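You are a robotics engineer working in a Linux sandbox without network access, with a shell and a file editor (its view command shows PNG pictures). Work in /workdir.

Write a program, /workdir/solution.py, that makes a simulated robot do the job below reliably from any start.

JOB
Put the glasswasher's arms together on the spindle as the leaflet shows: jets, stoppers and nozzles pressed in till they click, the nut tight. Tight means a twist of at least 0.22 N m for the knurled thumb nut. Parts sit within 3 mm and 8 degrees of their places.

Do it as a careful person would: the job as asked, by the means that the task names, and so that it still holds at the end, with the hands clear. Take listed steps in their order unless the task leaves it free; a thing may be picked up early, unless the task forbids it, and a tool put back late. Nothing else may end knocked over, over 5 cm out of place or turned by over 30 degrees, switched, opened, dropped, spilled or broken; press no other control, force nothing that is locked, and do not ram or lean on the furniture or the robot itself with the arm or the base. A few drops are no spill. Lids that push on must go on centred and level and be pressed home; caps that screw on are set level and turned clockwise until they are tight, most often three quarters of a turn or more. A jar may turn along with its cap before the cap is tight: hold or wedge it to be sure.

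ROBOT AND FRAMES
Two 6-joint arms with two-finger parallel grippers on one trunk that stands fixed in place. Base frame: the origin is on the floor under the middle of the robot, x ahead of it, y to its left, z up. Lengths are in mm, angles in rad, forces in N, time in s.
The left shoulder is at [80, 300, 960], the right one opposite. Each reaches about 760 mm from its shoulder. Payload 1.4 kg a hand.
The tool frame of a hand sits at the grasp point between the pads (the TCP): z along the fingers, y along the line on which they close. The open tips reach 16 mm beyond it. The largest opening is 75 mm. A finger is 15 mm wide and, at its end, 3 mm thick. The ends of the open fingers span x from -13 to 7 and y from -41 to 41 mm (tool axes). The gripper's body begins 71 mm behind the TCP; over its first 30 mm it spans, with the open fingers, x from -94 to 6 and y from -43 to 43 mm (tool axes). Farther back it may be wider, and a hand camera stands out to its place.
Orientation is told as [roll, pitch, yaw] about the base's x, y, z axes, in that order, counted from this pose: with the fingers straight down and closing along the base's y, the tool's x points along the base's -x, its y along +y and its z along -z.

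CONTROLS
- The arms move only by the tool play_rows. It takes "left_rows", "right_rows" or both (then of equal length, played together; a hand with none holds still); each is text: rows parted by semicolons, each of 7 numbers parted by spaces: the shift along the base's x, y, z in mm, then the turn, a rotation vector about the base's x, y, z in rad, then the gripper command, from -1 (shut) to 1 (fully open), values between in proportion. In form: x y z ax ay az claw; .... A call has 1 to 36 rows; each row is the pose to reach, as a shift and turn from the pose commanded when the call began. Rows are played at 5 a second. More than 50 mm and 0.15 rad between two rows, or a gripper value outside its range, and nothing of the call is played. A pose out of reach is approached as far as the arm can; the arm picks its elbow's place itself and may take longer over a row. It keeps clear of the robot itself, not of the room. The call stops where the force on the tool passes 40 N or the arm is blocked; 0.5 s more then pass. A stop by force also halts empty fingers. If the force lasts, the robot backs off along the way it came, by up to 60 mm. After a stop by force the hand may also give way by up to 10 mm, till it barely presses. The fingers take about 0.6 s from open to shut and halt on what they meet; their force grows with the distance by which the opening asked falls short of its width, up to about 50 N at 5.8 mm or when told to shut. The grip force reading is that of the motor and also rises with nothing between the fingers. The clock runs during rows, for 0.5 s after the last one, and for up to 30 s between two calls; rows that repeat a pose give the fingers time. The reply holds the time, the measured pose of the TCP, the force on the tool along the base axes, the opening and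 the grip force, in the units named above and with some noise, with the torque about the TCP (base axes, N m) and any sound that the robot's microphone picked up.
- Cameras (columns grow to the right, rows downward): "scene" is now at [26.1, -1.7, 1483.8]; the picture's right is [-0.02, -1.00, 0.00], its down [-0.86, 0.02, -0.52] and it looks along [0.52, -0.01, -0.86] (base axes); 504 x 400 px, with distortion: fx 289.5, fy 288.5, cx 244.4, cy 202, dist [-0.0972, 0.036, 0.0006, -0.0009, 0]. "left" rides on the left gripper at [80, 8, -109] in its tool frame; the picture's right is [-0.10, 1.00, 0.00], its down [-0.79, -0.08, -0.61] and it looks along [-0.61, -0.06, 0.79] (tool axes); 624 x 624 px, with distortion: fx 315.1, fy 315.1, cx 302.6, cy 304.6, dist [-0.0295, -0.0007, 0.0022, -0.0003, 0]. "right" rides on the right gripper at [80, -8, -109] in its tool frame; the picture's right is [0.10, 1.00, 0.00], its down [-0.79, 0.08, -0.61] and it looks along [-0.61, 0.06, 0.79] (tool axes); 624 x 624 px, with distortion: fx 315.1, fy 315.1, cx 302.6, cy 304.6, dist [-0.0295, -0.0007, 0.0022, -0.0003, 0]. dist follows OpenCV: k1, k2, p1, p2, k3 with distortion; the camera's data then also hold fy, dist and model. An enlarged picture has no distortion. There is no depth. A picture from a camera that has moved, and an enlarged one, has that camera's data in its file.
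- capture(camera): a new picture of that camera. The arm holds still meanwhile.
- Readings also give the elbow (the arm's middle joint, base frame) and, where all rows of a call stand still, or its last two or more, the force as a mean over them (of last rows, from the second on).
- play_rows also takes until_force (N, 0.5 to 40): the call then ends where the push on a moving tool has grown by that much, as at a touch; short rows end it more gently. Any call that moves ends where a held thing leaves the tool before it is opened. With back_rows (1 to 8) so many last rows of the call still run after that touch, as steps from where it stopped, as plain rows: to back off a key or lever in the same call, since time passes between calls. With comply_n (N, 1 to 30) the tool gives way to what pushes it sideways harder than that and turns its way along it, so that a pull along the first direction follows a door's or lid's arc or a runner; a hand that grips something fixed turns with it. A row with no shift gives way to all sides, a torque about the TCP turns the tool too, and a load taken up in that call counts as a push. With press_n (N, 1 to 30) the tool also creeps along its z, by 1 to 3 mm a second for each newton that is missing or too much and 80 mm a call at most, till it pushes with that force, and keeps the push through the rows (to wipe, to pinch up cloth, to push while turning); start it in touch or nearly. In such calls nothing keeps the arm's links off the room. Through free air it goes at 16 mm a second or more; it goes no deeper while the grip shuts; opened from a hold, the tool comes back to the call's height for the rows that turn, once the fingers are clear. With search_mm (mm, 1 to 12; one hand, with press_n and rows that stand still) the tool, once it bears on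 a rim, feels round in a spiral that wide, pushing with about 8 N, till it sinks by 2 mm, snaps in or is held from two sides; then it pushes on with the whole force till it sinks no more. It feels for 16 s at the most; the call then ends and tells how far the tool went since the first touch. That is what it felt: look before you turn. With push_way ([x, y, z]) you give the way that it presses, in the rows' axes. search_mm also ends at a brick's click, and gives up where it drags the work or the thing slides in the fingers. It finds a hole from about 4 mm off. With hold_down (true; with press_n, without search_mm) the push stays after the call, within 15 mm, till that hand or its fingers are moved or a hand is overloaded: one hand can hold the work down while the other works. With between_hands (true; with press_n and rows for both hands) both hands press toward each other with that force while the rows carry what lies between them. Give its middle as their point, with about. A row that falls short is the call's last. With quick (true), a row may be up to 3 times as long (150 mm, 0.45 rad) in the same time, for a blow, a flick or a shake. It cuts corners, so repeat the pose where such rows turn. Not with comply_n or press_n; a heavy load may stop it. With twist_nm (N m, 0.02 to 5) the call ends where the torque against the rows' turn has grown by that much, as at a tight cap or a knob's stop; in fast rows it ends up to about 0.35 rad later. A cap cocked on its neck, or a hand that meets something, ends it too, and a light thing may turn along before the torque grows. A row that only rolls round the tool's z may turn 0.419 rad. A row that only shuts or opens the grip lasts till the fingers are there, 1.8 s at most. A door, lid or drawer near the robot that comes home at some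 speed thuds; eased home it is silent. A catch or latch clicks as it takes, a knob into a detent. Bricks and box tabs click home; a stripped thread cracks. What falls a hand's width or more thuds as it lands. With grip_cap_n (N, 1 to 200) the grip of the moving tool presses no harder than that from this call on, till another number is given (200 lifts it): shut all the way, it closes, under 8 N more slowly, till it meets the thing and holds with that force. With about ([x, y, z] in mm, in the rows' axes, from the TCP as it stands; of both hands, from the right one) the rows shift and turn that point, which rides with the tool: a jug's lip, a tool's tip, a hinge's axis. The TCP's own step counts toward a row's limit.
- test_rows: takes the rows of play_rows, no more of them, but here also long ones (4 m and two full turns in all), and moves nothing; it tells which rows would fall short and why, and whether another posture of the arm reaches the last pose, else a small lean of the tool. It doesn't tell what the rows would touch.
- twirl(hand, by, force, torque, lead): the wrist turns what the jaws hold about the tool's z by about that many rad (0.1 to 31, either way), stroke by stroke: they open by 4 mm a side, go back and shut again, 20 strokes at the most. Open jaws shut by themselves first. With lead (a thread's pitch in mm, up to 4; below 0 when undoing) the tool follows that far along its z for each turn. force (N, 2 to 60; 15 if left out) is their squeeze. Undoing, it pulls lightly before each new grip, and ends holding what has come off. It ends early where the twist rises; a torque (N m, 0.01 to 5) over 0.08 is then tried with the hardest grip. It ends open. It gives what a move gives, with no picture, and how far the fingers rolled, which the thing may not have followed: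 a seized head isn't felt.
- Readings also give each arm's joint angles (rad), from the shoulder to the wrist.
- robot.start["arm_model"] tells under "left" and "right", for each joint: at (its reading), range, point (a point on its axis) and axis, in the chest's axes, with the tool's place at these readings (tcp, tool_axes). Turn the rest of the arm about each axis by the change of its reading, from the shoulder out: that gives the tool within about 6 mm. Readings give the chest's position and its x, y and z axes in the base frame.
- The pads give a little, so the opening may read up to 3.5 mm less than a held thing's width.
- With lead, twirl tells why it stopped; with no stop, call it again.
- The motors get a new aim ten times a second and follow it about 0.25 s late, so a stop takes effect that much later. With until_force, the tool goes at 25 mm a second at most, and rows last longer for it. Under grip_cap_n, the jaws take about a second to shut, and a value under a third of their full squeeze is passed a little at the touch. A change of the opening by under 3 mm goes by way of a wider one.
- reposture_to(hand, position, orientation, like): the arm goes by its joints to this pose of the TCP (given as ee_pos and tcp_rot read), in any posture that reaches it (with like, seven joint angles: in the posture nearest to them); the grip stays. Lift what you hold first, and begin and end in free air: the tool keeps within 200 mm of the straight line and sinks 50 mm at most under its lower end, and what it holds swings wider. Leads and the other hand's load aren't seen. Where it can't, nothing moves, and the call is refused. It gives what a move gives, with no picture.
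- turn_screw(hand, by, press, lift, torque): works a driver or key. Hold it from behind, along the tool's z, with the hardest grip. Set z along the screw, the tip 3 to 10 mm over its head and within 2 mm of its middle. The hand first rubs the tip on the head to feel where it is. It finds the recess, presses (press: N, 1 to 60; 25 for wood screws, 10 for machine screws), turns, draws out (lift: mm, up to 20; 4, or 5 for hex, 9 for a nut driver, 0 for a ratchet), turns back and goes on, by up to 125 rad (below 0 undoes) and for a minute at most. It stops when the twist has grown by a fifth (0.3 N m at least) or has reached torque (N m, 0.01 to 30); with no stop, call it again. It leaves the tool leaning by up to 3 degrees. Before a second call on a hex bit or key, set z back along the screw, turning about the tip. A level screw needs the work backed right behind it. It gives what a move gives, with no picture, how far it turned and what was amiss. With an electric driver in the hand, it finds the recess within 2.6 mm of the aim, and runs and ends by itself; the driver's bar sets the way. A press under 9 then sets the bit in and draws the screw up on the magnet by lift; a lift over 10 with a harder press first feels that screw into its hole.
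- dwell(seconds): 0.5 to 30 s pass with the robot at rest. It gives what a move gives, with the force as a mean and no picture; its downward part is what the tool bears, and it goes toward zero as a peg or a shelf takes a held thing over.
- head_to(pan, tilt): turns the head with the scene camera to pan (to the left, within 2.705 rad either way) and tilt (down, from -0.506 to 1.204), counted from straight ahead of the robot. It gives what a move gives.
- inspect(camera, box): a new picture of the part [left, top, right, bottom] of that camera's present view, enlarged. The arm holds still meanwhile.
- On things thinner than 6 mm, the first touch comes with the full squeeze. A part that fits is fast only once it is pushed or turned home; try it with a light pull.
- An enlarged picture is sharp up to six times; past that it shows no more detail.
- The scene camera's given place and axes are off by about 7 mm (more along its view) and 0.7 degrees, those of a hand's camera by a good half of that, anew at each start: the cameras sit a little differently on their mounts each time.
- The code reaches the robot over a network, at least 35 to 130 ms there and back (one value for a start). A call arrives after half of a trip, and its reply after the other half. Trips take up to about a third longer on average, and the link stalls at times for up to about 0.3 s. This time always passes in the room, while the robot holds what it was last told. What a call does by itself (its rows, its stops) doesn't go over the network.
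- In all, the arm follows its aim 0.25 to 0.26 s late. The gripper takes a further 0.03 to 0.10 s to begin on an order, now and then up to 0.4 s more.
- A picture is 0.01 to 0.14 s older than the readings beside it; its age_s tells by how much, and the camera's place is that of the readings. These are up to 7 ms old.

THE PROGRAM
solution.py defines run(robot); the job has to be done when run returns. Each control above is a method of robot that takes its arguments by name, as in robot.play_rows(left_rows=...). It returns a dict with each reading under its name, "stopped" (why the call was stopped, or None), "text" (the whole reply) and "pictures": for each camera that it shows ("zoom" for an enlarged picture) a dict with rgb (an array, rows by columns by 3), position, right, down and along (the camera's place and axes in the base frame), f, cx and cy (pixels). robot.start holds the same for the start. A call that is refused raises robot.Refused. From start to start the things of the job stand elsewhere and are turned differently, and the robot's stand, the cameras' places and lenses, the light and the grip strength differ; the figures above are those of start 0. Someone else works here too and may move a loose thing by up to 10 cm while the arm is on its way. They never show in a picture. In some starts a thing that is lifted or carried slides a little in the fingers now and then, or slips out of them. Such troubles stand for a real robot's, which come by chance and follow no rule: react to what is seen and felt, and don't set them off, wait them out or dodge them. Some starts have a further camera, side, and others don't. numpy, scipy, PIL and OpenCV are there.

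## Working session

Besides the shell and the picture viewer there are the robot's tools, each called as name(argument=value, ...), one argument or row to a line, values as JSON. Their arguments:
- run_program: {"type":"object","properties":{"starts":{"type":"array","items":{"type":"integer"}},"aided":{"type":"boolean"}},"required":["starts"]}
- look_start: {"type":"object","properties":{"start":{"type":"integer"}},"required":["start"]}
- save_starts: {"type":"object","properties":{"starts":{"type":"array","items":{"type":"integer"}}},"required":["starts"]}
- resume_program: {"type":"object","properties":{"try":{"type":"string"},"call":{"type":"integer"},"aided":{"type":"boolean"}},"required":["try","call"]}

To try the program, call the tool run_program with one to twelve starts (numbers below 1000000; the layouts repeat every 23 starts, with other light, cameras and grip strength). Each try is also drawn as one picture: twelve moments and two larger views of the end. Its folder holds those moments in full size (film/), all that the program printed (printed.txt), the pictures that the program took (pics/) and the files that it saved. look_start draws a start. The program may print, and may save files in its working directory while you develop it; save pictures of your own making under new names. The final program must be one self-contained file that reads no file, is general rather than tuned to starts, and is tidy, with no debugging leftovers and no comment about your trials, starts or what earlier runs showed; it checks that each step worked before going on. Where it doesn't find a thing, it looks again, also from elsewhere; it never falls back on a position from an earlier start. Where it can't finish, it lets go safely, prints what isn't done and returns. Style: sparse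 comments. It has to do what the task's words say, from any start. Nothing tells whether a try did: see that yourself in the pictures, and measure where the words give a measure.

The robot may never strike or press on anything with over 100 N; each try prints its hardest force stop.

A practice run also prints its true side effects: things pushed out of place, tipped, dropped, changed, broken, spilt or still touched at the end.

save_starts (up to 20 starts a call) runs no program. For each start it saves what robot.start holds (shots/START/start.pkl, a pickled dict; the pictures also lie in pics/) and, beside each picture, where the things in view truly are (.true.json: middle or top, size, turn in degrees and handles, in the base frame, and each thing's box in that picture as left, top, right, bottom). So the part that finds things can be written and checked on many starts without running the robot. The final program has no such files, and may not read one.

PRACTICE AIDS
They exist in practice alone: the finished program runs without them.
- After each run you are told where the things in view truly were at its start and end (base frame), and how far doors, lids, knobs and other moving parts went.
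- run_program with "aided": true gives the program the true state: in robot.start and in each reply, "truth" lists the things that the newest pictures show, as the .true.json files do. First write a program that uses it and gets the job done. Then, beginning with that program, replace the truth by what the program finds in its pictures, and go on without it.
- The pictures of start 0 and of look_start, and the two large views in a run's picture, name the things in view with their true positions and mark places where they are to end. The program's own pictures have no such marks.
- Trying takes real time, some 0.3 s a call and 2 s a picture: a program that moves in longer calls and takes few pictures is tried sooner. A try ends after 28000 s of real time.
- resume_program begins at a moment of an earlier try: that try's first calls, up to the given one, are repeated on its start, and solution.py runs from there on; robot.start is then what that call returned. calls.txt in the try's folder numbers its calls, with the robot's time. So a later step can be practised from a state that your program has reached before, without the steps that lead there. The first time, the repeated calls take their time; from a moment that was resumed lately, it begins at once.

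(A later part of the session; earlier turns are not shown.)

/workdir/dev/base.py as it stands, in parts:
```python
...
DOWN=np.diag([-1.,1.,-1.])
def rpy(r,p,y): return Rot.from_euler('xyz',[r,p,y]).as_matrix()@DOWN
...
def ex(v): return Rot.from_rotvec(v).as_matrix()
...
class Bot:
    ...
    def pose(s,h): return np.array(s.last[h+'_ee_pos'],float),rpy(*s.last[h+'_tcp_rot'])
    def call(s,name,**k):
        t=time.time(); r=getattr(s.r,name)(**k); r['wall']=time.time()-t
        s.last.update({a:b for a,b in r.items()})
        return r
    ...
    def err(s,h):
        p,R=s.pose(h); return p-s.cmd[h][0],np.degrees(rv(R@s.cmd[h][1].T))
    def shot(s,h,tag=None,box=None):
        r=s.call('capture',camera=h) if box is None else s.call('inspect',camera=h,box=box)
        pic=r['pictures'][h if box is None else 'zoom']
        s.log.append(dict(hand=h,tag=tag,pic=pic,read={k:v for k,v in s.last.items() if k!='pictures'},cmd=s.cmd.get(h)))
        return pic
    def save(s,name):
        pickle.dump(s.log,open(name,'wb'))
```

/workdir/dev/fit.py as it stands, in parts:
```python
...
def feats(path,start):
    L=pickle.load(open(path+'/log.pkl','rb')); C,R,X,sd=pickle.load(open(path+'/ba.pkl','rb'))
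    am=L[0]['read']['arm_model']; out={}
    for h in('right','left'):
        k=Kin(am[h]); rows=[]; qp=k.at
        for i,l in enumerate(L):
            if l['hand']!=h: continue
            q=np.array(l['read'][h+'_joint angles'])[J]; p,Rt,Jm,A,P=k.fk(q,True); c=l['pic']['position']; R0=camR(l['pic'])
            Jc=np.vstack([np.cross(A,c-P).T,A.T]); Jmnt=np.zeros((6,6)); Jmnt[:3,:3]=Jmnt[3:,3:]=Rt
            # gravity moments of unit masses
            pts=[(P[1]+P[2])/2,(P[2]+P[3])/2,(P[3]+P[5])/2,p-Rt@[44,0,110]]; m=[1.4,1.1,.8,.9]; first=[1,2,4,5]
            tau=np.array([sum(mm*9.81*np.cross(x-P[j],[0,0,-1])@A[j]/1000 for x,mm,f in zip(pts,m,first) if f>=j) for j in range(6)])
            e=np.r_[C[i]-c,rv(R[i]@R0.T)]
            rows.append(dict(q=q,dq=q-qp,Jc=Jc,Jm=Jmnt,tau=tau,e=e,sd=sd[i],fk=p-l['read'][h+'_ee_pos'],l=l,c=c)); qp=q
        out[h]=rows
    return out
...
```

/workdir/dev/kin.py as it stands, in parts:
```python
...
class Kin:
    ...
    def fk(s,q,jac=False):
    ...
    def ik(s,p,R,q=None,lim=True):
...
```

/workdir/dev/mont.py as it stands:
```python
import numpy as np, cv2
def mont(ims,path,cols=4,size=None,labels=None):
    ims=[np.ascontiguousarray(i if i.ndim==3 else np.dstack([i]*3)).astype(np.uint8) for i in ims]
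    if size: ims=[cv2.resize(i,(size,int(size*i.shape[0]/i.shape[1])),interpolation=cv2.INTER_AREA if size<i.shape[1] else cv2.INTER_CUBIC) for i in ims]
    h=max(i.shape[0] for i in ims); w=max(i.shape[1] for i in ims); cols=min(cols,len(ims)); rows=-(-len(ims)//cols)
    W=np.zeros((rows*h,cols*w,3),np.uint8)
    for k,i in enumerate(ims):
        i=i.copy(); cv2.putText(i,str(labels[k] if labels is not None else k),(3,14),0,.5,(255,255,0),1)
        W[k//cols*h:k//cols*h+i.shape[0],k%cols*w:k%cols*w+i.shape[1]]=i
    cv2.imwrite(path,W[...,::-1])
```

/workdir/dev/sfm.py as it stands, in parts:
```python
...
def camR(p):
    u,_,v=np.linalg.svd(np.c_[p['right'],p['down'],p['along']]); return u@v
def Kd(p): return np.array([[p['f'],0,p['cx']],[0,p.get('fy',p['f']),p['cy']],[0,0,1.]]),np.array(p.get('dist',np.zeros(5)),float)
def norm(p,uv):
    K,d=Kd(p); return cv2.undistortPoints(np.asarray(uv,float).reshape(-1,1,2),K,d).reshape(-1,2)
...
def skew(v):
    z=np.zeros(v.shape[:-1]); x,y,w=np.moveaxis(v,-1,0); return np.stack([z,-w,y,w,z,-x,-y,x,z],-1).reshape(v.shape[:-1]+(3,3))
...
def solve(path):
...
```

```bash
cd /workdir; cat > /tmp/t.py <<'EOF'
import sys; sys.path.insert(0,'/workdir/dev')
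from fit import *
np.set_printoptions(precision=2,suppress=True,linewidth=200)
F=feats('runs/007_start0',0)
import pickle
L=pickle.load(open('runs/007_start0/log.pkl','rb'))
for h,rows in F.items():
    k=Kin(L[0]['read']['arm_model'][h]); E=[];T=[];S=[]
    for r in rows:
        l=r['l']; rd=l['read']; qc,_=k.ik(*l['cmd'],r['q']); qm,_=k.ik(np.array(rd[h+'_ee_pos']),rpy(*rd[h+'_tcp_rot']),r['q'])
        Jm=k.fk(r['q'],True)[2].copy(); Jm[:3]/=1000
        tau=Jm.T@np.r_[rd[h+'_ft_force'],rd[h+'_torque']]
        E.append((qc-qm)*1000);T.append(tau);S.append(r['dq'])
    E,T,S=map(np.array,(E,T,S))
    if h=='right':
        for e,t,s,r in list(zip(E,T,S,rows))[:22]: print(e.round(1),t,np.sign(s).astype(int),r['tau'][1:4])
    for j in range(6):
        a=np.polyfit(E[:,j],T[:,j],1); print(h,j,'K',-a[0]*1000,'off',-a[1]/a[0],'res mrad',np.std(T[:,j]-np.polyval(a,E[:,j]))/abs(a[0]),np.percentile(E[:,j],[5,25,75,95]))
    rows=[r for r in rows if r['sd'][:3].max()<1.0]
    W=np.r_[1,1,1,300,300,300]; D=np.pi/180
    def tauf(r):
        rd=r['l']['read']; Jm=k.fk(r['q'],True)[2].copy(); Jm[:3]/=1000
        return Jm.T@np.r_[rd[h+'_ft_force'],rd[h+'_torque']]
    def run(name,f):
        A=np.vstack([f(r)*W[:,None] for r in rows]); b=np.concatenate([r['e']*W for r in rows])
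        x=np.linalg.solve(A.T@A+1e-1*np.eye(A.shape[1]),A.T@b); res=(b-A@x).reshape(-1,6)/W
        print(name,'rms',res.std(0)*[1,1,1,57.3,57.3,57.3],'\n   ',x); return res
    base=lambda r:np.c_[r['Jc']*D,r['Jm']*[1,1,1,D,D,D]*.3,(r['Jc']*r['tau']*D)[:,1:5]]
    def gauge(r):
        G=np.eye(6); G[:3,3:]=-skew(r['c']-[500,0,750]); G[:,3:]*=D; return np.c_[G,np.r_[(r['c']-[500,0,750])/1000,0,0,0]]
    run('fr',lambda r:np.c_[base(r),r['Jc']*np.tanh(-tauf(r)/[.3,.3,.3,.05,.05,.05])*D])
    run('fr+g',lambda r:np.c_[base(r),r['Jc']*np.tanh(-tauf(r)/[.3,.3,.3,.05,.05,.05])*D,gauge(r)])
    run('dir+g',lambda r:np.c_[base(r),r['Jc']*np.sign(r['dq'])*D,gauge(r)])
EOF
python3 /tmp/t.py
```

```text
[ -7.7  14.7  16.  -16.4 -12.4   6.8] [-0.01 -0.18 -0.25 -0.04  0.02 -0.03] [-1 -1  1 -1 -1  1] [4.81 5.83 0.38]
[  2.7  11.3   1.3  -4.9 -16.5   9.7] [ 0.09  0.51  1.21  0.77  0.23 -0.2 ] [ 1  1 -1  1 -1  1] [9.59 5.59 0.03]
[  3.1  16.5  -9.3 -18.3  11.8 -14.4] [ 0.03  1.05  1.69  1.29 -0.04 -0.06] [ 1  1 -1 -1  1 -1] [11.57  5.91  0.4 ]
[ -3.4 -27.7  12.2  -0.  -10.8 -17.1] [-0.05 -0.37 -1.3  -0.95  0.01 -0.14] [-1 -1  1 -1 -1 -1] [9.15 5.6  0.29]
[ -7.5   2.4 -18.2   9.3   9.1  11. ] [ 0.24  0.22  0.86  0.62 -0.08 -0.06] [-1 -1 -1  1  1  1] [8.71 5.75 0.2 ]
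[  6.9  15.1   3.1 -10.7 -11.2 -14.5] [-0.42 -0.02  0.46  0.46  0.2   0.06] [ 1  1 -1 -1 -1 -1] [9.95 5.76 0.34]
[  2.9 -17.2   1.7  -2.    9.9  11. ] [ 0.02  0.11 -0.6  -0.56 -0.02  0.01] [ 1 -1  1 -1  1  1] [8.62 6.13 0.69]
[  6.2  13.4 -15.7  12.7  13.6 -10.2] [-0.27  0.3   0.64  0.36 -0.03  0.12] [ 1  1 -1  1 -1 -1] [ 9.68  5.35 -0.19]
[  4.3  -3.6   4.3 -16.4 -11.1  12.7] [-0.06 -0.23 -0.89 -0.58  0.07 -0.1 ] [ 1 -1  1 -1 -1  1] [5.29 5.44 0.49]
[ -3.4  20.2 -25.9  18.7   8.2  16.4] [-0.03  0.79  1.38  0.76  0.   -0.09] [-1  1 -1  1  1  1] [9.47 5.64 0.56]
[  5.6  23.9 -23.4  17.8  13.9  14. ] [-0.36  0.89  1.63  1.29  0.06 -0.26] [ 1  1 -1  1  1  1] [12.44  5.68  0.14]
[ -2.1  14.9   7.8   2.8 -14.8  -7.7] [ 0.26  0.4   0.61  0.36  0.12 -0.07] [-1  1  1  1 -1 -1] [12.14  5.07 -0.4 ]
[ -0.6 -16.9   0.7  -4.4  13.2 -12.5] [-0.11 -0.13 -0.89 -0.74  0.02  0.04] [-1 -1  1 -1  1 -1] [10.68  4.85 -0.35]
[  1.2 -31.5  11.6  -7.1 -18.3  13.5] [-0.38 -0.18 -1.   -0.66  0.01  0.11] [ 1 -1  1 -1 -1  1] [ 8.98  4.03 -0.59]
[  1.8  14.1 -16.6 -10.4   9.5 -13.2] [-0.6   0.38  0.99  0.86  0.14  0.11] [ 1  1 -1 -1  1 -1] [12.23  5.62  0.12]
[ -2.9 -17.1  15.  -12.2 -10.4  13.4] [-0.15 -0.46 -1.11 -0.73  0.07 -0.03] [-1 -1  1 -1 -1  1] [8.97 5.88 0.37]
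[  3.3  15.6 -17.5  11.7  13.9 -10. ] [-0.18  0.01  0.81  0.76  0.04  0.08] [ 1  1 -1  1  1 -1] [10.32  5.44  0.09]
[  6.2 -24.6 -19.1   7.8  -7.9  16.8] [-0.13  0.64  0.36 -0.12  0.14 -0.05] [ 1 -1 -1  1  1  1] [10.31  5.51 -0.05]
[ -4.6 -19.8 -23.7  12.1   8.6  12.1] [ 0.08  0.65  0.63  0.15  0.11 -0.11] [-1 -1 -1  1  1  1] [10.07  5.45 -0.11]
[ -5.9 -25.3  12.9 -10.  -15.9 -14.8] [ 0.37 -0.34 -1.13 -0.8  -0.16  0.09] [-1 -1  1 -1  1 -1] [8.81 5.69 0.25]
[ -7.2 -13.4   6.1  14.3   7.6  15.1] [ 0.32 -0.47 -0.85 -0.45 -0.2   0.04] [-1 -1  1  1  1  1] [6.17 5.86 0.34]
[  8.4  16.7 -22.6  -3.4  -9.3 -13. ] [-0.28 -0.03  0.71  0.68  0.12  0.01] [ 1  1 -1 -1 -1 -1] [8.88 5.75 0.38]
right 0 K 28.2995640064115 off -1.2296812367971828 res mrad 7.499350839507049 [-7.27 -3.07  3.56  7.3 ]
right 1 K -12.341594519775951 off -9.551083977085685 res mrad 29.207594198446795 [-25.87 -16.91  16.3   21.14]
right 2 K 52.44005457156345 off -1.8964309002119741 res mrad 11.02982896907154 [-26.06 -18.27  10.72  15.26]
right 3 K -22.569219156491837 off -3.428365337726586 res mrad 29.257923547005156 [-16.67 -10.46  11.37  17.68]
right 4 K 0.7263530443748071 off 27.162745324420165 res mrad 132.34902952128 [-16.59 -11.15  11.89  15.34]
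right 5 K 2.6838625098690563 off -1.3240226872986027 res mrad 34.36234039394311 [-14.87 -12.27  13.59  16.92]
fr rms [0.56 1.35 0.78 0.32 0.14 0.14] 
    [ -0.2   -2.05   2.24  -2.08  -0.77   0.46  13.92   1.72 -12.94  -0.37  -0.1   -5.93   0.07  -0.08   0.82   0.49  -0.11   0.12  -0.14   0.09  -0.11  -0.03]
fr+g rms [0.39 0.65 0.36 0.09 0.09 0.15] 
    [ -0.3   -0.07   0.66  -1.49  -0.83   0.5   13.62   1.92 -10.16  -0.45  -0.31  -5.94   0.05  -0.     0.76   1.21  -0.14   0.07  -0.04   0.03  -0.01  -0.03   0.62   0.37   6.46  -0.27  -1.21   0.13
   1.12]
dir+g rms [0.37 0.48 0.3  0.08 0.09 0.05] 
    [ -0.22   0.15   0.46  -1.42  -0.8    0.5   13.6    1.88 -10.83  -0.45  -0.32  -5.82   0.04   0.     0.71   0.91  -0.14  -0.05  -0.04  -0.03  -0.07  -0.07   0.6    0.37   6.09  -0.25  -1.22   0.07
   2.24]
left 0 K -2.449077321517504 off 8.048559530538501 res mrad 105.00405507625409 [-7.21 -5.51  2.97  6.74]
left 1 K -12.055916369059215 off -6.929731521901767 res mrad 25.719750022439662 [-25.   -19.94  23.42  33.65]
left 2 K 47.800839971684766 off -4.052036584478196 res mrad 10.084056773066253 [-40.08 -22.51  10.12  18.55]
left 3 K -48.02076873011152 off -0.06756714085366183 res mrad 11.34418903340683 [-14.5   -9.64  13.44  20.79]
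left 4 K 3.689611466208429 off 5.583880750722091 res mrad 24.73097087660155 [-13.78 -10.96   9.72  14.9 ]
left 5 K 2.7837711913436003 off 3.9544779701550197 res mrad 43.16319954686827 [-19.65 -14.48  12.46  15.28]
fr rms [1.04 1.36 0.67 0.21 0.12 0.18] 
    [ 0.96  1.16 -1.73  1.03  1.82 -3.49 -2.55  2.06 -2.94  1.68 -1.08 -2.85 -0.03  0.15  0.47  0.55 -0.05 -0.08  0.22 -0.14 -0.15  0.02]
fr+g rms [0.44 0.89 0.45 0.1  0.07 0.18] 
    [ 0.37  0.2   0.14  1.26  1.93 -4.01 -2.29  1.91 -4.1   1.67 -1.36 -3.11  0.02 -0.03  0.74  0.98 -0.01 -0.02  0.08 -0.02 -0.06  0.02  6.11 -4.19  2.19 -0.08 -0.67 -0.15 -1.95]
dir+g rms [0.32 0.67 0.45 0.06 0.07 0.08] 
    [ 0.4   0.36 -0.18  1.31  1.92 -3.99 -2.89  1.78 -4.24  1.62 -1.35 -2.9   0.01  0.    0.72  0.62 -0.12 -0.03  0.01 -0.01 -0.1  -0.11  6.38 -4.39  1.57 -0.07 -0.68 -0.06  0.24]
```

```bash
cd /workdir; cat > solution.py <<'EOF'
import sys; sys.path.insert(0,'/workdir/dev')
from base import *
from kin import Kin,J
def run(robot):
    b=Bot(robot); rng=np.random.default_rng(1); out=open('out.txt','w')
    h='right'; k=Kin(robot.start['arm_model'][h])
    def qnow(): return k.ik(*b.pose(h),np.array(b.last[h+'_joint angles'])[J])[0]
    def rep(h,p,R):
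        r=b.call('reposture_to',hand=h,position=list(map(float,p)),orientation=list(map(float,Rot.from_matrix(R@DOWN).as_euler('xyz'))))
        b.cmd[h]=(np.array(p,float),R); print('rep',*b.err(h),r['t'],r['wall'],file=out); return r
    r=rep(h,[450,-330,880],rpy(0,-.4,0)); print(r['text'],file=out)
    log=[]
    # staircase in joint space
    q0=k.ik(*b.cmd[h],qnow())[0]
    seq=list(range(0,49,6))+list(range(42,-49,-6))+list(range(-42,1,6))
    for s in seq:
        qc=q0+s*.001*np.array([.4,1,-1,1,1,1])
        p,R=k.fk(qc); b.rows(h,[(p,R,1.)]); q=qnow(); log.append((qc,q))
        print(s,((q-q0)*1000).round(1),((qc-q)*1000).round(1),b.last['right_ft_force'],b.last['right_torque'],file=out)
    # decaying dither
    for t in range(6):
        qt=q0+rng.uniform(-.03,.03,6); d=np.array([6,22,20,14,12,14])*.001
        poses=[(*k.fk(qt+a*d*np.array([1,1,-1,1,1,1])),1.) for a in (1.8,-1.6,1.4,-1.25,1.1,-1,.9,-.8,.6,-.4,0)]
        b.rows(h,poses); print('dith',((qt-qnow())*1000).round(1),b.err(h)[0],b.last['t'],file=out)
    pickle.dump(log,open('stair.pkl','wb'))
EOF
```

```text
(no output)
```

run_program(
  starts=[0,3],
)

```text
start 0: the program ran to its end; ended at 44 s after 40 calls; force stops 0; side effects: none; picture: runs/008_start0/film.png
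truly, at the start (base frame, mm): plastic wash arm middle [500.0, 148.0, 753.0], turned 8.0 degrees; spacer sleeve middle [442.0, 440.0, 755.0], turned -74.0 degrees; steel rinse arm middle [630.0, 358.0, 751.0], turned 77.0 degrees; bearing bush middle [511.0, 372.0, 746.0], turned -94.0 degrees; bearing bush middle [513.0, 267.0, 746.0], turned 79.0 degrees; knurled thumb nut middle [637.0, -158.0, 749.0], turned -1.0 degrees; yellow wash jet middle [621.0, -502.0, 751.0], turned -176.0 degrees; blue wash jet middle [364.0, -14.0, 751.0], turned -28.0 degrees; blue wash jet middle [359.0, -335.0, 751.0], turned 13.0 degrees; blue wash jet middle [500.0, -256.0, 751.0], turned -88.0 degrees; blue wash jet middle [386.0, -474.0, 751.0], turned 69.0 degrees; yellow wash jet middle [639.0, -398.0, 751.0], turned -26.0 degrees; end stopper middle [456.0, -219.0, 749.0], turned 151.0 degrees; end stopper middle [482.0, -534.0, 749.0], turned 93.0 degrees; red rinse nozzle middle [381.0, -75.0, 751.0], turned -131.0 degrees; red rinse nozzle middle [340.0, -251.0, 751.0], turned -149.0 degrees
truly, at the end (base frame, mm): plastic wash arm middle [500.0, 148.0, 753.0], turned 8.0 degrees; spacer sleeve middle [442.0, 440.0, 755.0], turned -74.0 degrees; steel rinse arm middle [630.0, 358.0, 751.0], turned 77.0 degrees; bearing bush middle [511.0, 372.0, 746.0], turned -94.0 degrees; bearing bush middle [513.0, 267.0, 746.0], turned 79.0 degrees; knurled thumb nut middle [637.0, -158.0, 749.0], turned -1.0 degrees; yellow wash jet middle [621.0, -502.0, 751.0], turned -176.0 degrees; blue wash jet middle [364.0, -14.0, 751.0], turned -28.0 degrees; blue wash jet middle [359.0, -335.0, 751.0], turned 13.0 degrees; blue wash jet middle [500.0, -256.0, 751.0], turned -88.0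 degrees; blue wash jet middle [386.0, -474.0, 751.0], turned 69.0 degrees; yellow wash jet middle [639.0, -398.0, 751.0], turned -26.0 degrees; end stopper middle [456.0, -219.0, 749.0], turned 151.0 degrees; end stopper middle [482.0, -534.0, 749.0], turned 93.0 degrees; red rinse nozzle middle [381.0, -75.0, 751.0], turned -131.0 degrees; red rinse nozzle middle [340.0, -251.0, 751.0], turned -149.0 degrees

start 3: the program ran to its end; ended at 46 s after 40 calls; force stops 0; side effects: none; picture: runs/008_start3/film.png
truly, at the start (base frame, mm): plastic wash arm middle [555.0, 251.0, 753.0], turned 1.0 degrees; spacer sleeve middle [414.0, 367.0, 755.0], turned -168.0 degrees; steel rinse arm middle [587.0, 337.0, 751.0], turned 6.0 degrees; bearing bush middle [494.0, 176.0, 746.0], turned 94.0 degrees; bearing bush middle [608.0, 417.0, 746.0], turned -32.0 degrees; knurled thumb nut middle [427.0, 133.0, 749.0], turned 167.0 degrees; yellow wash jet middle [375.0, -77.0, 751.0], turned 88.0 degrees; blue wash jet middle [587.0, -84.0, 756.0], turned 103.0 degrees; blue wash jet middle [405.0, -11.0, 751.0], turned -65.0 degrees; blue wash jet middle [669.0, -376.0, 751.0], turned 100.0 degrees; blue wash jet middle [578.0, -450.0, 751.0], turned 176.0 degrees; yellow wash jet middle [421.0, -307.0, 751.0], turned -162.0 degrees; end stopper middle [464.0, -234.0, 749.0], turned -154.0 degrees; end stopper middle [509.0, -475.0, 749.0], turned -137.0 degrees; red rinse nozzle middle [439.0, -437.0, 751.0], turned -74.0 degrees; red rinse nozzle middle [486.0, -42.0, 751.0], turned 30.0 degrees
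truly, at the end (base frame, mm): plastic wash arm middle [555.0, 251.0, 753.0], turned 1.0 degrees; spacer sleeve middle [414.0, 367.0, 755.0], turned -168.0 degrees; steel rinse arm middle [587.0, 337.0, 751.0], turned 6.0 degrees; bearing bush middle [494.0, 176.0, 746.0], turned 94.0 degrees; bearing bush middle [608.0, 417.0, 746.0], turned -32.0 degrees; knurled thumb nut middle [427.0, 133.0, 749.0], turned 167.0 degrees; yellow wash jet middle [375.0, -77.0, 751.0], turned 88.0 degrees; blue wash jet middle [587.0, -84.0, 756.0], turned 103.0 degrees; blue wash jet middle [405.0, -11.0, 751.0], turned -65.0 degrees; blue wash jet middle [669.0, -376.0, 751.0], turned 100.0 degrees; blue wash jet middle [578.0, -450.0, 751.0], turned 176.0 degrees; yellow wash jet middle [421.0, -307.0, 751.0], turned -162.0 degrees; end stopper middle [464.0, -234.0, 749.0], turned -154.0 degrees; end stopper middle [509.0, -475.0, 749.0], turned -137.0 degrees; red rinse nozzle middle [439.0, -437.0, 751.0], turned -74.0 degrees; red rinse nozzle middle [486.0, -42.0, 751.0], turned 30.0 degrees
```

```bash
cd /workdir; ls -l --time-style=full-iso runs/00[89]*/{solution.py,out.txt,film.png}; grep -v "^left\|^chest\|^head" runs/008_start0/out.txt; grep -v "^left\|^chest\|^head\|^right" runs/00*_start3/out.txt | cut -d']' -f1-2
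```

```text
-rw-r--r-- 1 agent agent 1024417 1970-01-01 00:00:00.000000000 +0000 runs/008_start0/film.png
-rw-r--r-- 1 agent agent    4991 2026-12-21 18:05:44.551369558 +0000 runs/008_start0/out.txt
-rw-r--r-- 1 agent agent    1413 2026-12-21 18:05:01.797740278 +0000 runs/008_start0/solution.py
-rw-r--r-- 1 agent agent 1044695 1970-01-01 00:00:00.000000000 +0000 runs/008_start3/film.png
-rw-r--r-- 1 agent agent    4970 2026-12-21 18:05:46.566679694 +0000 runs/008_start3/out.txt
-rw-r--r-- 1 agent agent    1413 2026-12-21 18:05:01.620240295 +0000 runs/008_start3/solution.py
rep [-18.8   1.    1.9] [ 0.41  4.52 -3.39] 1.2 0.9582760334014893
t: 1.2
right_ee_pos: [431.2, -329.0, 881.9]
right_tcp_rot: [0.005, -0.321, -0.061]
right_ft_force: [-0.2, -0.7, 0.8]
right_torque: [0.04, 0.04, -0.03]
right_opening: 75.1
right_finger_force: 0.0
right_joint angles: [-0.08, 0.314, 0.0, 1.852, 0.654, 1.56, -0.019]
right_elbow: [159.8, -308.4, 1210.8]
0 [ -0.9  -7.1 -12.5  15.9  11.1  10.3] [  0.9   7.1  12.5 -15.9 -11.1 -10.3] [0.8, -0.2, 0.8] [-0.01, 0.02, -0.06]
6 [  0.8  -7.2 -12.   15.2  13.8  11.9] [ 1.6 13.2  6.  -9.2 -7.8 -5.9] [0.3, -0.1, 0.6] [0.02, 0.03, -0.02]
12 [  1.5  -2.1 -11.4  14.6  14.3  12.4] [ 3.3 14.1 -0.6 -2.6 -2.3 -0.4] [-1.4, -0.7, 0.5] [0.0, -0.01, -0.02]
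18 [  0.1   2.6 -11.3  14.9  12.1  10.9] [ 7.1 15.4 -6.7  3.1  5.9  7.1] [-2.3, -0.4, -0.3] [0.06, -0.06, -0.01]
24 [  1.1   5.6 -12.   14.6  13.4  13.7] [  8.5  18.4 -12.    9.4  10.6  10.3] [-2.4, 0.1, -0.2] [0.01, -0.05, 0.03]
30 [  6.4   6.8 -11.1  14.1  19.5  18.6] [  5.6  23.2 -18.9  15.9  10.5  11.4] [-3.1, -0.9, 0.3] [0.02, -0.05, 0.04]
36 [  7.5  18.2 -14.8  23.1  26.6  21.1] [  6.9  17.8 -21.2  12.9   9.4  14.9] [-3.4, 0.1, -0.5] [0.02, -0.03, 0.07]
42 [ 12.3  25.1 -23.3  33.6  34.   31. ] [  4.5  16.9 -18.7   8.4   8.   11. ] [-3.7, 0.3, 0.1] [0.03, -0.03, 0.0]
48 [ 12.3  27.8 -28.4  37.9  34.7  32.8] [  6.9  20.2 -19.6  10.1  13.3  15.2] [-2.4, 0.5, -0.4] [0.03, -0.01, 0.06]
42 [ 12.3  27.8 -28.4  37.9  34.7  32.8] [  4.5  14.2 -13.6   4.1   7.3   9.2] [-2.8, 0.4, 0.3] [0.04, -0.03, 0.02]
36 [ 10.9  26.6 -26.7  35.6  32.5  32.4] [ 3.5  9.4 -9.3  0.4  3.5  3.6] [-0.9, 0.3, 0.2] [-0.02, 0.01, 0.0]
30 [ 11.2  27.8 -28.9  36.5  32.6  32.7] [ 0.8  2.2 -1.1 -6.5 -2.6 -2.7] [0.6, -1.0, 0.7] [-0.02, 0.0, 0.02]
24 [  9.8  26.6 -27.2  34.   32.1  31.5] [ -0.2  -2.6   3.2 -10.   -8.1  -7.5] [-0.2, 0.1, 0.2] [0.03, 0.02, -0.02]
18 [  7.4  26.9 -27.2  28.8  27.2  27.5] [ -0.2  -8.9   9.2 -10.8  -9.2  -9.5] [2.1, 0.3, -0.3] [0.02, 0.03, -0.05]
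12 [  7.5  24.6 -20.7  20.8  22.9  22. ] [ -2.7 -12.6   8.7  -8.8 -10.9 -10. ] [2.4, 0.2, 0.1] [-0.03, 0.08, -0.03]
6 [  7.1  24.9 -19.   18.9  20.6  18.9] [ -4.7 -18.9  13.  -12.9 -14.6 -12.9] [2.3, 0.1, 0.4] [-0.01, 0.02, -0.07]
0 [  6.3  22.5 -11.5  14.1  13.8  11.6] [ -6.3 -22.5  11.5 -14.1 -13.8 -11.6] [3.8, 0.8, 0.8] [0.02, 0.05, -0.01]
-6 [  4.6  20.  -10.7  10.2   7.8  10.2] [ -7.  -26.   16.7 -16.2 -13.8 -16.2] [3.2, 0.0, 0.7] [0.0, 0.07, -0.04]
-12 [-0.8 11.8 -2.3  1.7 -2.5 -1.1] [ -4.  -23.8  14.3 -13.7  -9.5 -10.9] [2.9, -0.3, 0.0] [-0.01, 0.02, -0.07]
-18 [-1.9  6.1  1.  -2.5 -7.3 -6.5] [ -5.3 -24.1  17.  -15.5 -10.7 -11.5] [4.0, 0.5, 0.3] [-0.02, 0.05, -0.06]
-24 [ -3.3   3.7   4.6  -5.3 -12.  -12.4] [ -6.3 -27.7  19.4 -18.7 -12.  -11.6] [3.2, 0.4, 0.2] [-0.02, 0.05, -0.04]
-30 [ -6.2  -5.7  13.  -12.4 -21.2 -20.2] [ -5.8 -24.3  17.  -17.6  -8.8  -9.8] [2.7, -0.2, -0.2] [-0.01, 0.05, -0.06]
-36 [ -6.2  -7.   15.  -15.9 -22.7 -22.9] [ -8.2 -29.   21.  -20.1 -13.3 -13.1] [2.8, -0.3, -0.7] [0.02, 0.04, -0.04]
-42 [-13.  -18.6  30.2 -31.2 -34.3 -32.3] [ -3.8 -23.4  11.8 -10.8  -7.7  -9.7] [3.2, 0.6, -0.1] [0.0, 0.02, -0.05]
-48 [-13.  -20.6  28.9 -30.7 -35.9 -34.8] [ -6.2 -27.4  19.1 -17.3 -12.1 -13.2] [2.2, -0.9, 0.3] [-0.01, 0.09, -0.01]
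-42 [-14.8 -22.5  30.3 -30.9 -39.7 -36.4] [ -2.  -19.5  11.7 -11.1  -2.3  -5.6] [2.5, -1.0, 0.2] [-0.02, 0.04, -0.01]
-36 [-13.3 -23.1  31.2 -31.4 -37.1 -35.1] [ -1.1 -12.9   4.8  -4.6   1.1  -0.9] [1.8, -0.3, -0.3] [0.02, 0.0, -0.01]
-30 [ -9.9 -23.8  32.9 -33.7 -34.7 -33.7] [-2.1 -6.2 -2.9  3.7  4.7  3.7] [1.1, -0.4, -0.1] [0.02, 0.01, 0.06]
-24 [ -9.7 -22.3  30.7 -31.3 -32.2 -35.4] [ 0.1 -1.7 -6.7  7.3  8.2 11.4] [-0.7, -0.2, -0.6] [0.02, 0.0, 0.02]
-18 [ -9.5 -21.7  29.9 -24.8 -26.4 -31. ] [  2.3   3.7 -11.9   6.8   8.4  13. ] [-3.1, -1.1, -1.3] [0.02, -0.05, 0.02]
-12 [ -9.4 -22.8  31.4 -25.2 -25.5 -29.1] [  4.6  10.8 -19.4  13.2  13.5  17.1] [-2.9, -0.3, -0.5] [0.02, -0.05, 0.05]
-6 [ -8.6 -22.4  30.4 -23.5 -17.8 -21.1] [  6.2  16.4 -24.4  17.5  11.8  15.1] [-3.4, 0.5, 0.2] [0.01, -0.07, 0.0]
0 [ -2.8 -19.2  20.1 -14.2  -8.2 -11.3] [  2.8  19.2 -20.1  14.2   8.2  11.3] [-3.3, 0.0, -0.5] [-0.02, -0.02, 0.02]
dith [  3.6   5.8 -12.4  10.4  -2.7   0.8] [-1.28 -1.78 -0.86] 30.2
dith [  4.6 -15.1   5.3  -7.3   6.6   2.7] [-1.23 -0.76 -4.56] 33.1
dith [ -4.    6.2  -8.4   9.1 -11.7  -3.9] [-0.13 -0.21  0.34] 35.9
dith [ -3.2 -14.1   3.6  -2.2   5.6   6.3] [-0.27  1.95 -4.27] 38.7
dith [ 3.3  9.4 -7.1 -4.2 -8.8 -0.7] [-2.67 -2.57  1.22] 41.5
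dith [ -4.4 -11.9  -3.2   9.4   3.3  -3.7] [ 0.44  2.37 -4.78] 44.3
rep [-17.9  -0.8   2. ] [-0.82  4.39  2.83
t: 1.2
0 [  1.5  -4.3 -11.7  11.   -0.1  -8.6] [ -1.5   4.3  11.7 -11.    0.1   8.6
6 [  2.2  -4.4 -10.7   8.1  -0.6  -6.9] [ 0.2 10.4  4.7 -2.1  6.6 12.9
12 [ 3.9 -4.9 -8.8  6.5  2.2  2. ] [ 0.9 16.9 -3.2  5.5  9.8 10. 
18 [  5.1   3.7 -10.9  10.8   6.2   9.2] [ 2.1 14.3 -7.1  7.2 11.8  8.8
24 [ 6.5  4.9 -9.4 10.7 12.4 18.7] [  3.1  19.1 -14.6  13.3  11.6   5.3
30 [  7.2  17.9 -21.2  23.4  15.5  21.9] [ 4.8 12.1 -8.8  6.6 14.5  8.1
36 [  7.2  20.6 -22.8  31.   21.5  25.4] [  7.2  15.4 -13.2   5.   14.5  10.6
42 [  9.9  20.9 -22.7  30.5  26.9  31.6] [  6.9  21.1 -19.3  11.5  15.1  10.4
48 [ 12.5  28.  -27.6  36.1  33.2  36.7] [  6.7  20.  -20.4  11.9  14.8  11.3
42 [ 14.9  30.  -29.8  40.3  35.9  40.8] [  1.9  12.  -12.2   1.7   6.1   1.2
36 [ 13.9  29.9 -30.2  40.7  34.5  39.9] [ 0.5  6.1 -5.8 -4.7  1.5 -3.9
30 [ 13.1  30.1 -31.2  41.6  34.3  39.2] [ -1.1  -0.1   1.2 -11.6  -4.3  -9.2
24 [ 14.4  29.2 -30.   36.1  34.4  34.8] [ -4.8  -5.2   6.  -12.1 -10.4 -10.8
18 [ 10.3  30.5 -32.   32.   28.2  24.6] [ -3.1 -12.5  14.  -14.  -10.2  -6.6
12 [ 10.1  28.5 -26.   24.1  25.2  22.5] [ -5.3 -16.5  14.  -12.1 -13.2 -10.5
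6 [  9.9  28.7 -25.2  22.3  20.9  16.8] [ -7.5 -22.7  19.2 -16.3 -14.9 -10.8
0 [  9.1  28.  -15.7  15.7  17.   14.1] [ -9.1 -28.   15.7 -15.7 -17.  -14.1
-6 [  6.   23.4 -16.1  14.1  10.3   8.6] [ -8.4 -29.4  22.1 -20.1 -16.3 -14.6
-12 [ 0.2 16.6 -5.7  5.2 -0.6 -5. ] [ -5.  -28.6  17.7 -17.2 -11.4  -7. 
-18 [-1.9  6.9  5.9 -6.4 -4.9 -8.4] [ -5.3 -24.9  12.1 -11.6 -13.1  -9.6
-24 [ -3.    4.2   7.5 -10.8 -10.  -12. ] [ -6.6 -28.2  16.5 -13.2 -14.  -12. 
-30 [ -7.8  -7.4  19.8 -18.6 -19.4 -22.6] [ -4.2 -22.6  10.2 -11.4 -10.6  -7.4
-36 [ -8.2 -10.2  21.1 -22.6 -24.7 -26.4] [ -6.2 -25.8  14.9 -13.4 -11.3  -9.6
-42 [-10.9 -13.   21.3 -22.3 -30.8 -30.6] [ -5.9 -29.   20.7 -19.7 -11.2 -11.4
-48 [-14.1 -21.1  30.3 -31.3 -38.8 -41.3] [ -5.1 -26.9  17.7 -16.7  -9.2  -6.7
-42 [-13.9 -23.4  34.8 -35.4 -38.4 -42. ] [ -2.9 -18.6   7.2  -6.6  -3.6  -0. 
-36 [-12.6 -23.4  35.3 -36.  -37.8 -40.7] [ -1.8 -12.6   0.7  -0.    1.8   4.7
-30 [-13.7 -21.9  33.2 -33.2 -39.  -41.9] [ 1.7 -8.1 -3.2  3.2  9.  11.9
-24 [-10.1 -21.8  32.9 -32.7 -34.4 -34.1] [ 0.5 -2.2 -8.9  8.7 10.4 10.1
-18 [ -8.9 -22.6  34.7 -30.6 -26.5 -28.5] [  1.7   4.6 -16.7  12.6   8.5  10.5
-12 [ -8.  -21.4  32.1 -23.8 -21.1 -22.4] [  3.2   9.4 -20.1  11.8   9.1  10.4
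-6 [ -7.7 -20.9  26.3 -19.1 -15.8 -14.8] [  5.3  14.9 -20.3  13.1   9.8   8.8
0 [ -4.6 -21.2  26.9 -19.   -9.9  -8.4] [  4.6  21.2 -26.9  19.    9.9   8.4
dith [ 1.   6.7 -7.7 10.1 -4.9 -0.8] [ 0.32 -1.18  0.74
dith [  5.3 -19.1   8.8  -7.8   5.8   3.4] [-0.53 -1.26 -5.06
dith [-3.8  2.1 -2.3  4.8 -8.  -1.8] [0.57 0.19 0.34
dith [ -5.3 -16.8   3.1  -2.7   3.4   1.7] [-0.76  2.65 -5.47
dith [ 3.1  8.9 -6.4 -2.5 -4.8 -0.8] [-2.06 -1.87  1.32
dith [ -4.  -16.4   0.1   5.4   5.9  -1.4] [ 0.25  2.58 -5.68
```

```bash
cd /workdir; cat > solution.py <<'EOF'
import sys; sys.path.insert(0,'/workdir/dev')
from base import *
from kin import Kin,J
from sfm import camR,Kd
import cv2
def run(robot):
    b=Bot(robot); out=open('out.txt','w')
    def proj(pic,X):
        K,d=Kd(pic); return cv2.projectPoints(((np.array(X,float)-pic['position'])@camR(pic))[None],np.zeros(3),np.zeros(3),K,d)[0].ravel()
    def go(h,p,yaw,pitch,claw=1.):
        r=b.go(h,p,ex([0,0,yaw])@rpy(0,pitch,0),claw,rest=2); print(h,p,*b.err(h),r['stopped'],[x for x in r if 'reach' in x],file=out)
    def look(h,tag,Xs):
        pic=b.shot(h,tag)
        fix={'right':[-.2,-1.5,2.4],'left':[1,1.5,-2.4]}[h]
        p2=dict(pic); R=ex(np.radians(fix))@camR(pic); p2['right'],p2['down'],p2['along']=R.T
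        for X,rad in Xs:
            u,v=proj(p2,X); w=max(52,315*rad/np.linalg.norm(X-pic['position'])); 
            b.shot(h,tag,[int(max(0,u-w)),int(max(0,v-w)),int(min(624,u+w)),int(min(624,v+w))])
    go('right',[330,-330,900],0,0)
    go('right',[350,-335,795],0,-.55); look('right','side',[([359,-335,751],15)])
    go('right',[335,-251,795],0,-.55); look('right','side',[([340,-251,751],15),([456,-219,750],15)])
    go('right',[410,-205,795],0.3,-.55); look('right','side',[([456,-219,750],15),([520,-50,800],130),([520,-50,860],20)])
    go('right',[400,-200,930],0.3,-.3)
    go('right',[490,-80,915],0.5,-.3); look('right','stand',[([520,-50,860],20),([637,-158,750],20),([520,-50,770],100)])
    go('right',[430,-90,930],1.9,0); look('right','stand',[([520,-50,790],130)])
    go('right',[380,-200,930],.5,0)
    go('left',[400,330,880],0,-.3)
    go('left',[470,350,800],0,-.55); look('left','l',[([511,372,746],20),([630,358,750],80)])
    go('left',[420,430,810],0,-.55); look('left','l',[([442,440,755],20)])
    go('left',[450,190,830],-1.2,-.5); look('left','l',[([500,148,755],50),([390,133,755],70)])
    go('left',[500,160,880],0,0); look('left','l',[([500,148,755],50),([390,133,755],70)])
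    go('left',[620,350,830],0,-.55); look('left','l',[([630,358,750],50)])
    go('left',[380,200,900],0,0)
    # the right gripper seen by the left camera
    go('right',[400,-20,900],0,0,-.4)
    go('left',[400,190,930],-1.57,-.6); look('left','grip',[([400,-20,950],140),([400,-20,905],40)])
    go('right',[400,-20,900],1.57,0,-.4); look('left','grip',[([400,-20,950],140),([400,-20,905],40)])
    b.shot('right','own'); b.shot('right','own',[230,210,380,360])
    b.save('log.pkl')
EOF
```

```text
(no output)
```

run_program(
  starts=[0],
)

```text
start 0: the program ran to its end; ended at 46 s after 54 calls; force stops 0; side effects: none; picture: runs/009_start0/film.png
truly, at the start (base frame, mm): plastic wash arm middle [500.0, 148.0, 753.0], turned 8.0 degrees; spacer sleeve middle [442.0, 440.0, 755.0], turned -74.0 degrees; steel rinse arm middle [630.0, 358.0, 751.0], turned 77.0 degrees; bearing bush middle [511.0, 372.0, 746.0], turned -94.0 degrees; bearing bush middle [513.0, 267.0, 746.0], turned 79.0 degrees; knurled thumb nut middle [637.0, -158.0, 749.0], turned -1.0 degrees; yellow wash jet middle [621.0, -502.0, 751.0], turned -176.0 degrees; blue wash jet middle [364.0, -14.0, 751.0], turned -28.0 degrees; blue wash jet middle [359.0, -335.0, 751.0], turned 13.0 degrees; blue wash jet middle [500.0, -256.0, 751.0], turned -88.0 degrees; blue wash jet middle [386.0, -474.0, 751.0], turned 69.0 degrees; yellow wash jet middle [639.0, -398.0, 751.0], turned -26.0 degrees; end stopper middle [456.0, -219.0, 749.0], turned 151.0 degrees; end stopper middle [482.0, -534.0, 749.0], turned 93.0 degrees; red rinse nozzle middle [381.0, -75.0, 751.0], turned -131.0 degrees; red rinse nozzle middle [340.0, -251.0, 751.0], turned -149.0 degrees
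truly, at the end (base frame, mm): plastic wash arm middle [500.0, 148.0, 753.0], turned 8.0 degrees; spacer sleeve middle [442.0, 440.0, 755.0], turned -74.0 degrees; steel rinse arm middle [630.0, 358.0, 751.0], turned 77.0 degrees; bearing bush middle [511.0, 372.0, 746.0], turned -94.0 degrees; knurled thumb nut middle [637.0, -158.0, 749.0], turned -1.0 degrees; yellow wash jet middle [621.0, -502.0, 751.0], turned -176.0 degrees; blue wash jet middle [364.0, -14.0, 751.0], turned -28.0 degrees; blue wash jet middle [359.0, -335.0, 751.0], turned 13.0 degrees; blue wash jet middle [500.0, -256.0, 751.0], turned -88.0 degrees; blue wash jet middle [386.0, -474.0, 751.0], turned 69.0 degrees; end stopper middle [456.0, -219.0, 749.0], turned 151.0 degrees; end stopper middle [482.0, -534.0, 749.0], turned 93.0 degrees; red rinse nozzle middle [381.0, -75.0, 751.0], turned -131.0 degrees; red rinse nozzle middle [340.0, -251.0, 751.0], turned -149.0 degrees; red rinse nozzle middle [415.0, -298.0, 751.0], turned 124.0 degrees; red rinse nozzle middle [384.0, -372.0, 751.0], turned -176.0 degrees
```

```bash
cd /workdir; cat runs/009_start0/out.txt; python3 - <<'EOF'
import sys; sys.path.insert(0,'/workdir/dev')
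from mont import *; import pickle
L=pickle.load(open('runs/009_start0/log.pkl','rb'))
Z=[(i,l) for i,l in enumerate(L) if 'dist' not in l['pic']]
print(len(Z),Z[0][1]['pic']['rgb'].shape)
mont([l['pic']['rgb'][::-1,::-1] for i,l in Z[:12]],'/tmp/a.png',4,480,[i for i,l in Z[:12]])
mont([l['pic']['rgb'][::-1,::-1] for i,l in Z[12:]],'/tmp/b.png',4,480,[i for i,l in Z[12:]])
EOF
```

```text
right [330, -330, 900] [ 1.  -0.8  4.6] [-0.63 -0.8  -0.41] None []
right [350, -335, 795] [3.2 0.6 5.2] [-0.34 -0.29 -0.5 ] None []
right [335, -251, 795] [ 1.3  0.4 -1. ] [0.34 0.4  0.72] None []
right [410, -205, 795] [ 0.9 -1.7  3.6] [ 0.15 -0.85 -1.38] None []
right [400, -200, 930] [ 0.1 -1.8 -7. ] [-0.01  0.42  0.26] None []
right [490, -80, 915] [-2.7  2.   5.9] [ 0.73 -0.78 -0.26] None []
right [430, -90, 930] [ 2.7  1.8 -8.6] [ 0.33  0.65 -0.97] None []
right [380, -200, 930] [-0.9  3.3 -4.9] [-0.09  1.33  1.03] None []
left [400, 330, 880] [ 0.6 -0.5  7.1] [ 0.28 -0.69  0.49] None []
left [470, 350, 800] [ 0.  -1.4  7.4] [ 0.   -0.29  0.52] None []
left [420, 430, 810] [ 2.5  0.2 -3.7] [0.24 0.12 0.84] None []
left [450, 190, 830] [-1.4  2.9  3. ] [ 0.17 -0.58  1.02] None []
left [500, 160, 880] [1.3 1.9 4.4] [-0.57 -0.51 -0.17] None []
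left [620, 350, 830] [-3.7  2.2 -2.4] [-0.01  1.09  0.92] None []
left [380, 200, 900] [ 3.4  0.8 -6.2] [ 0.4  -0.   -0.63] None []
right [400, -20, 900] [-3.7 -1.   2.8] [ 0.8  -0.28  0.98] None []
left [400, 190, 930] [-4.4 -0.2 -4.4] [0.85 0.58 0.65] None []
right [400, -20, 900] [-1.  -1.1 -9.6] [-0.79  1.38 -0.98] None []
23 (624, 624, 3)
```

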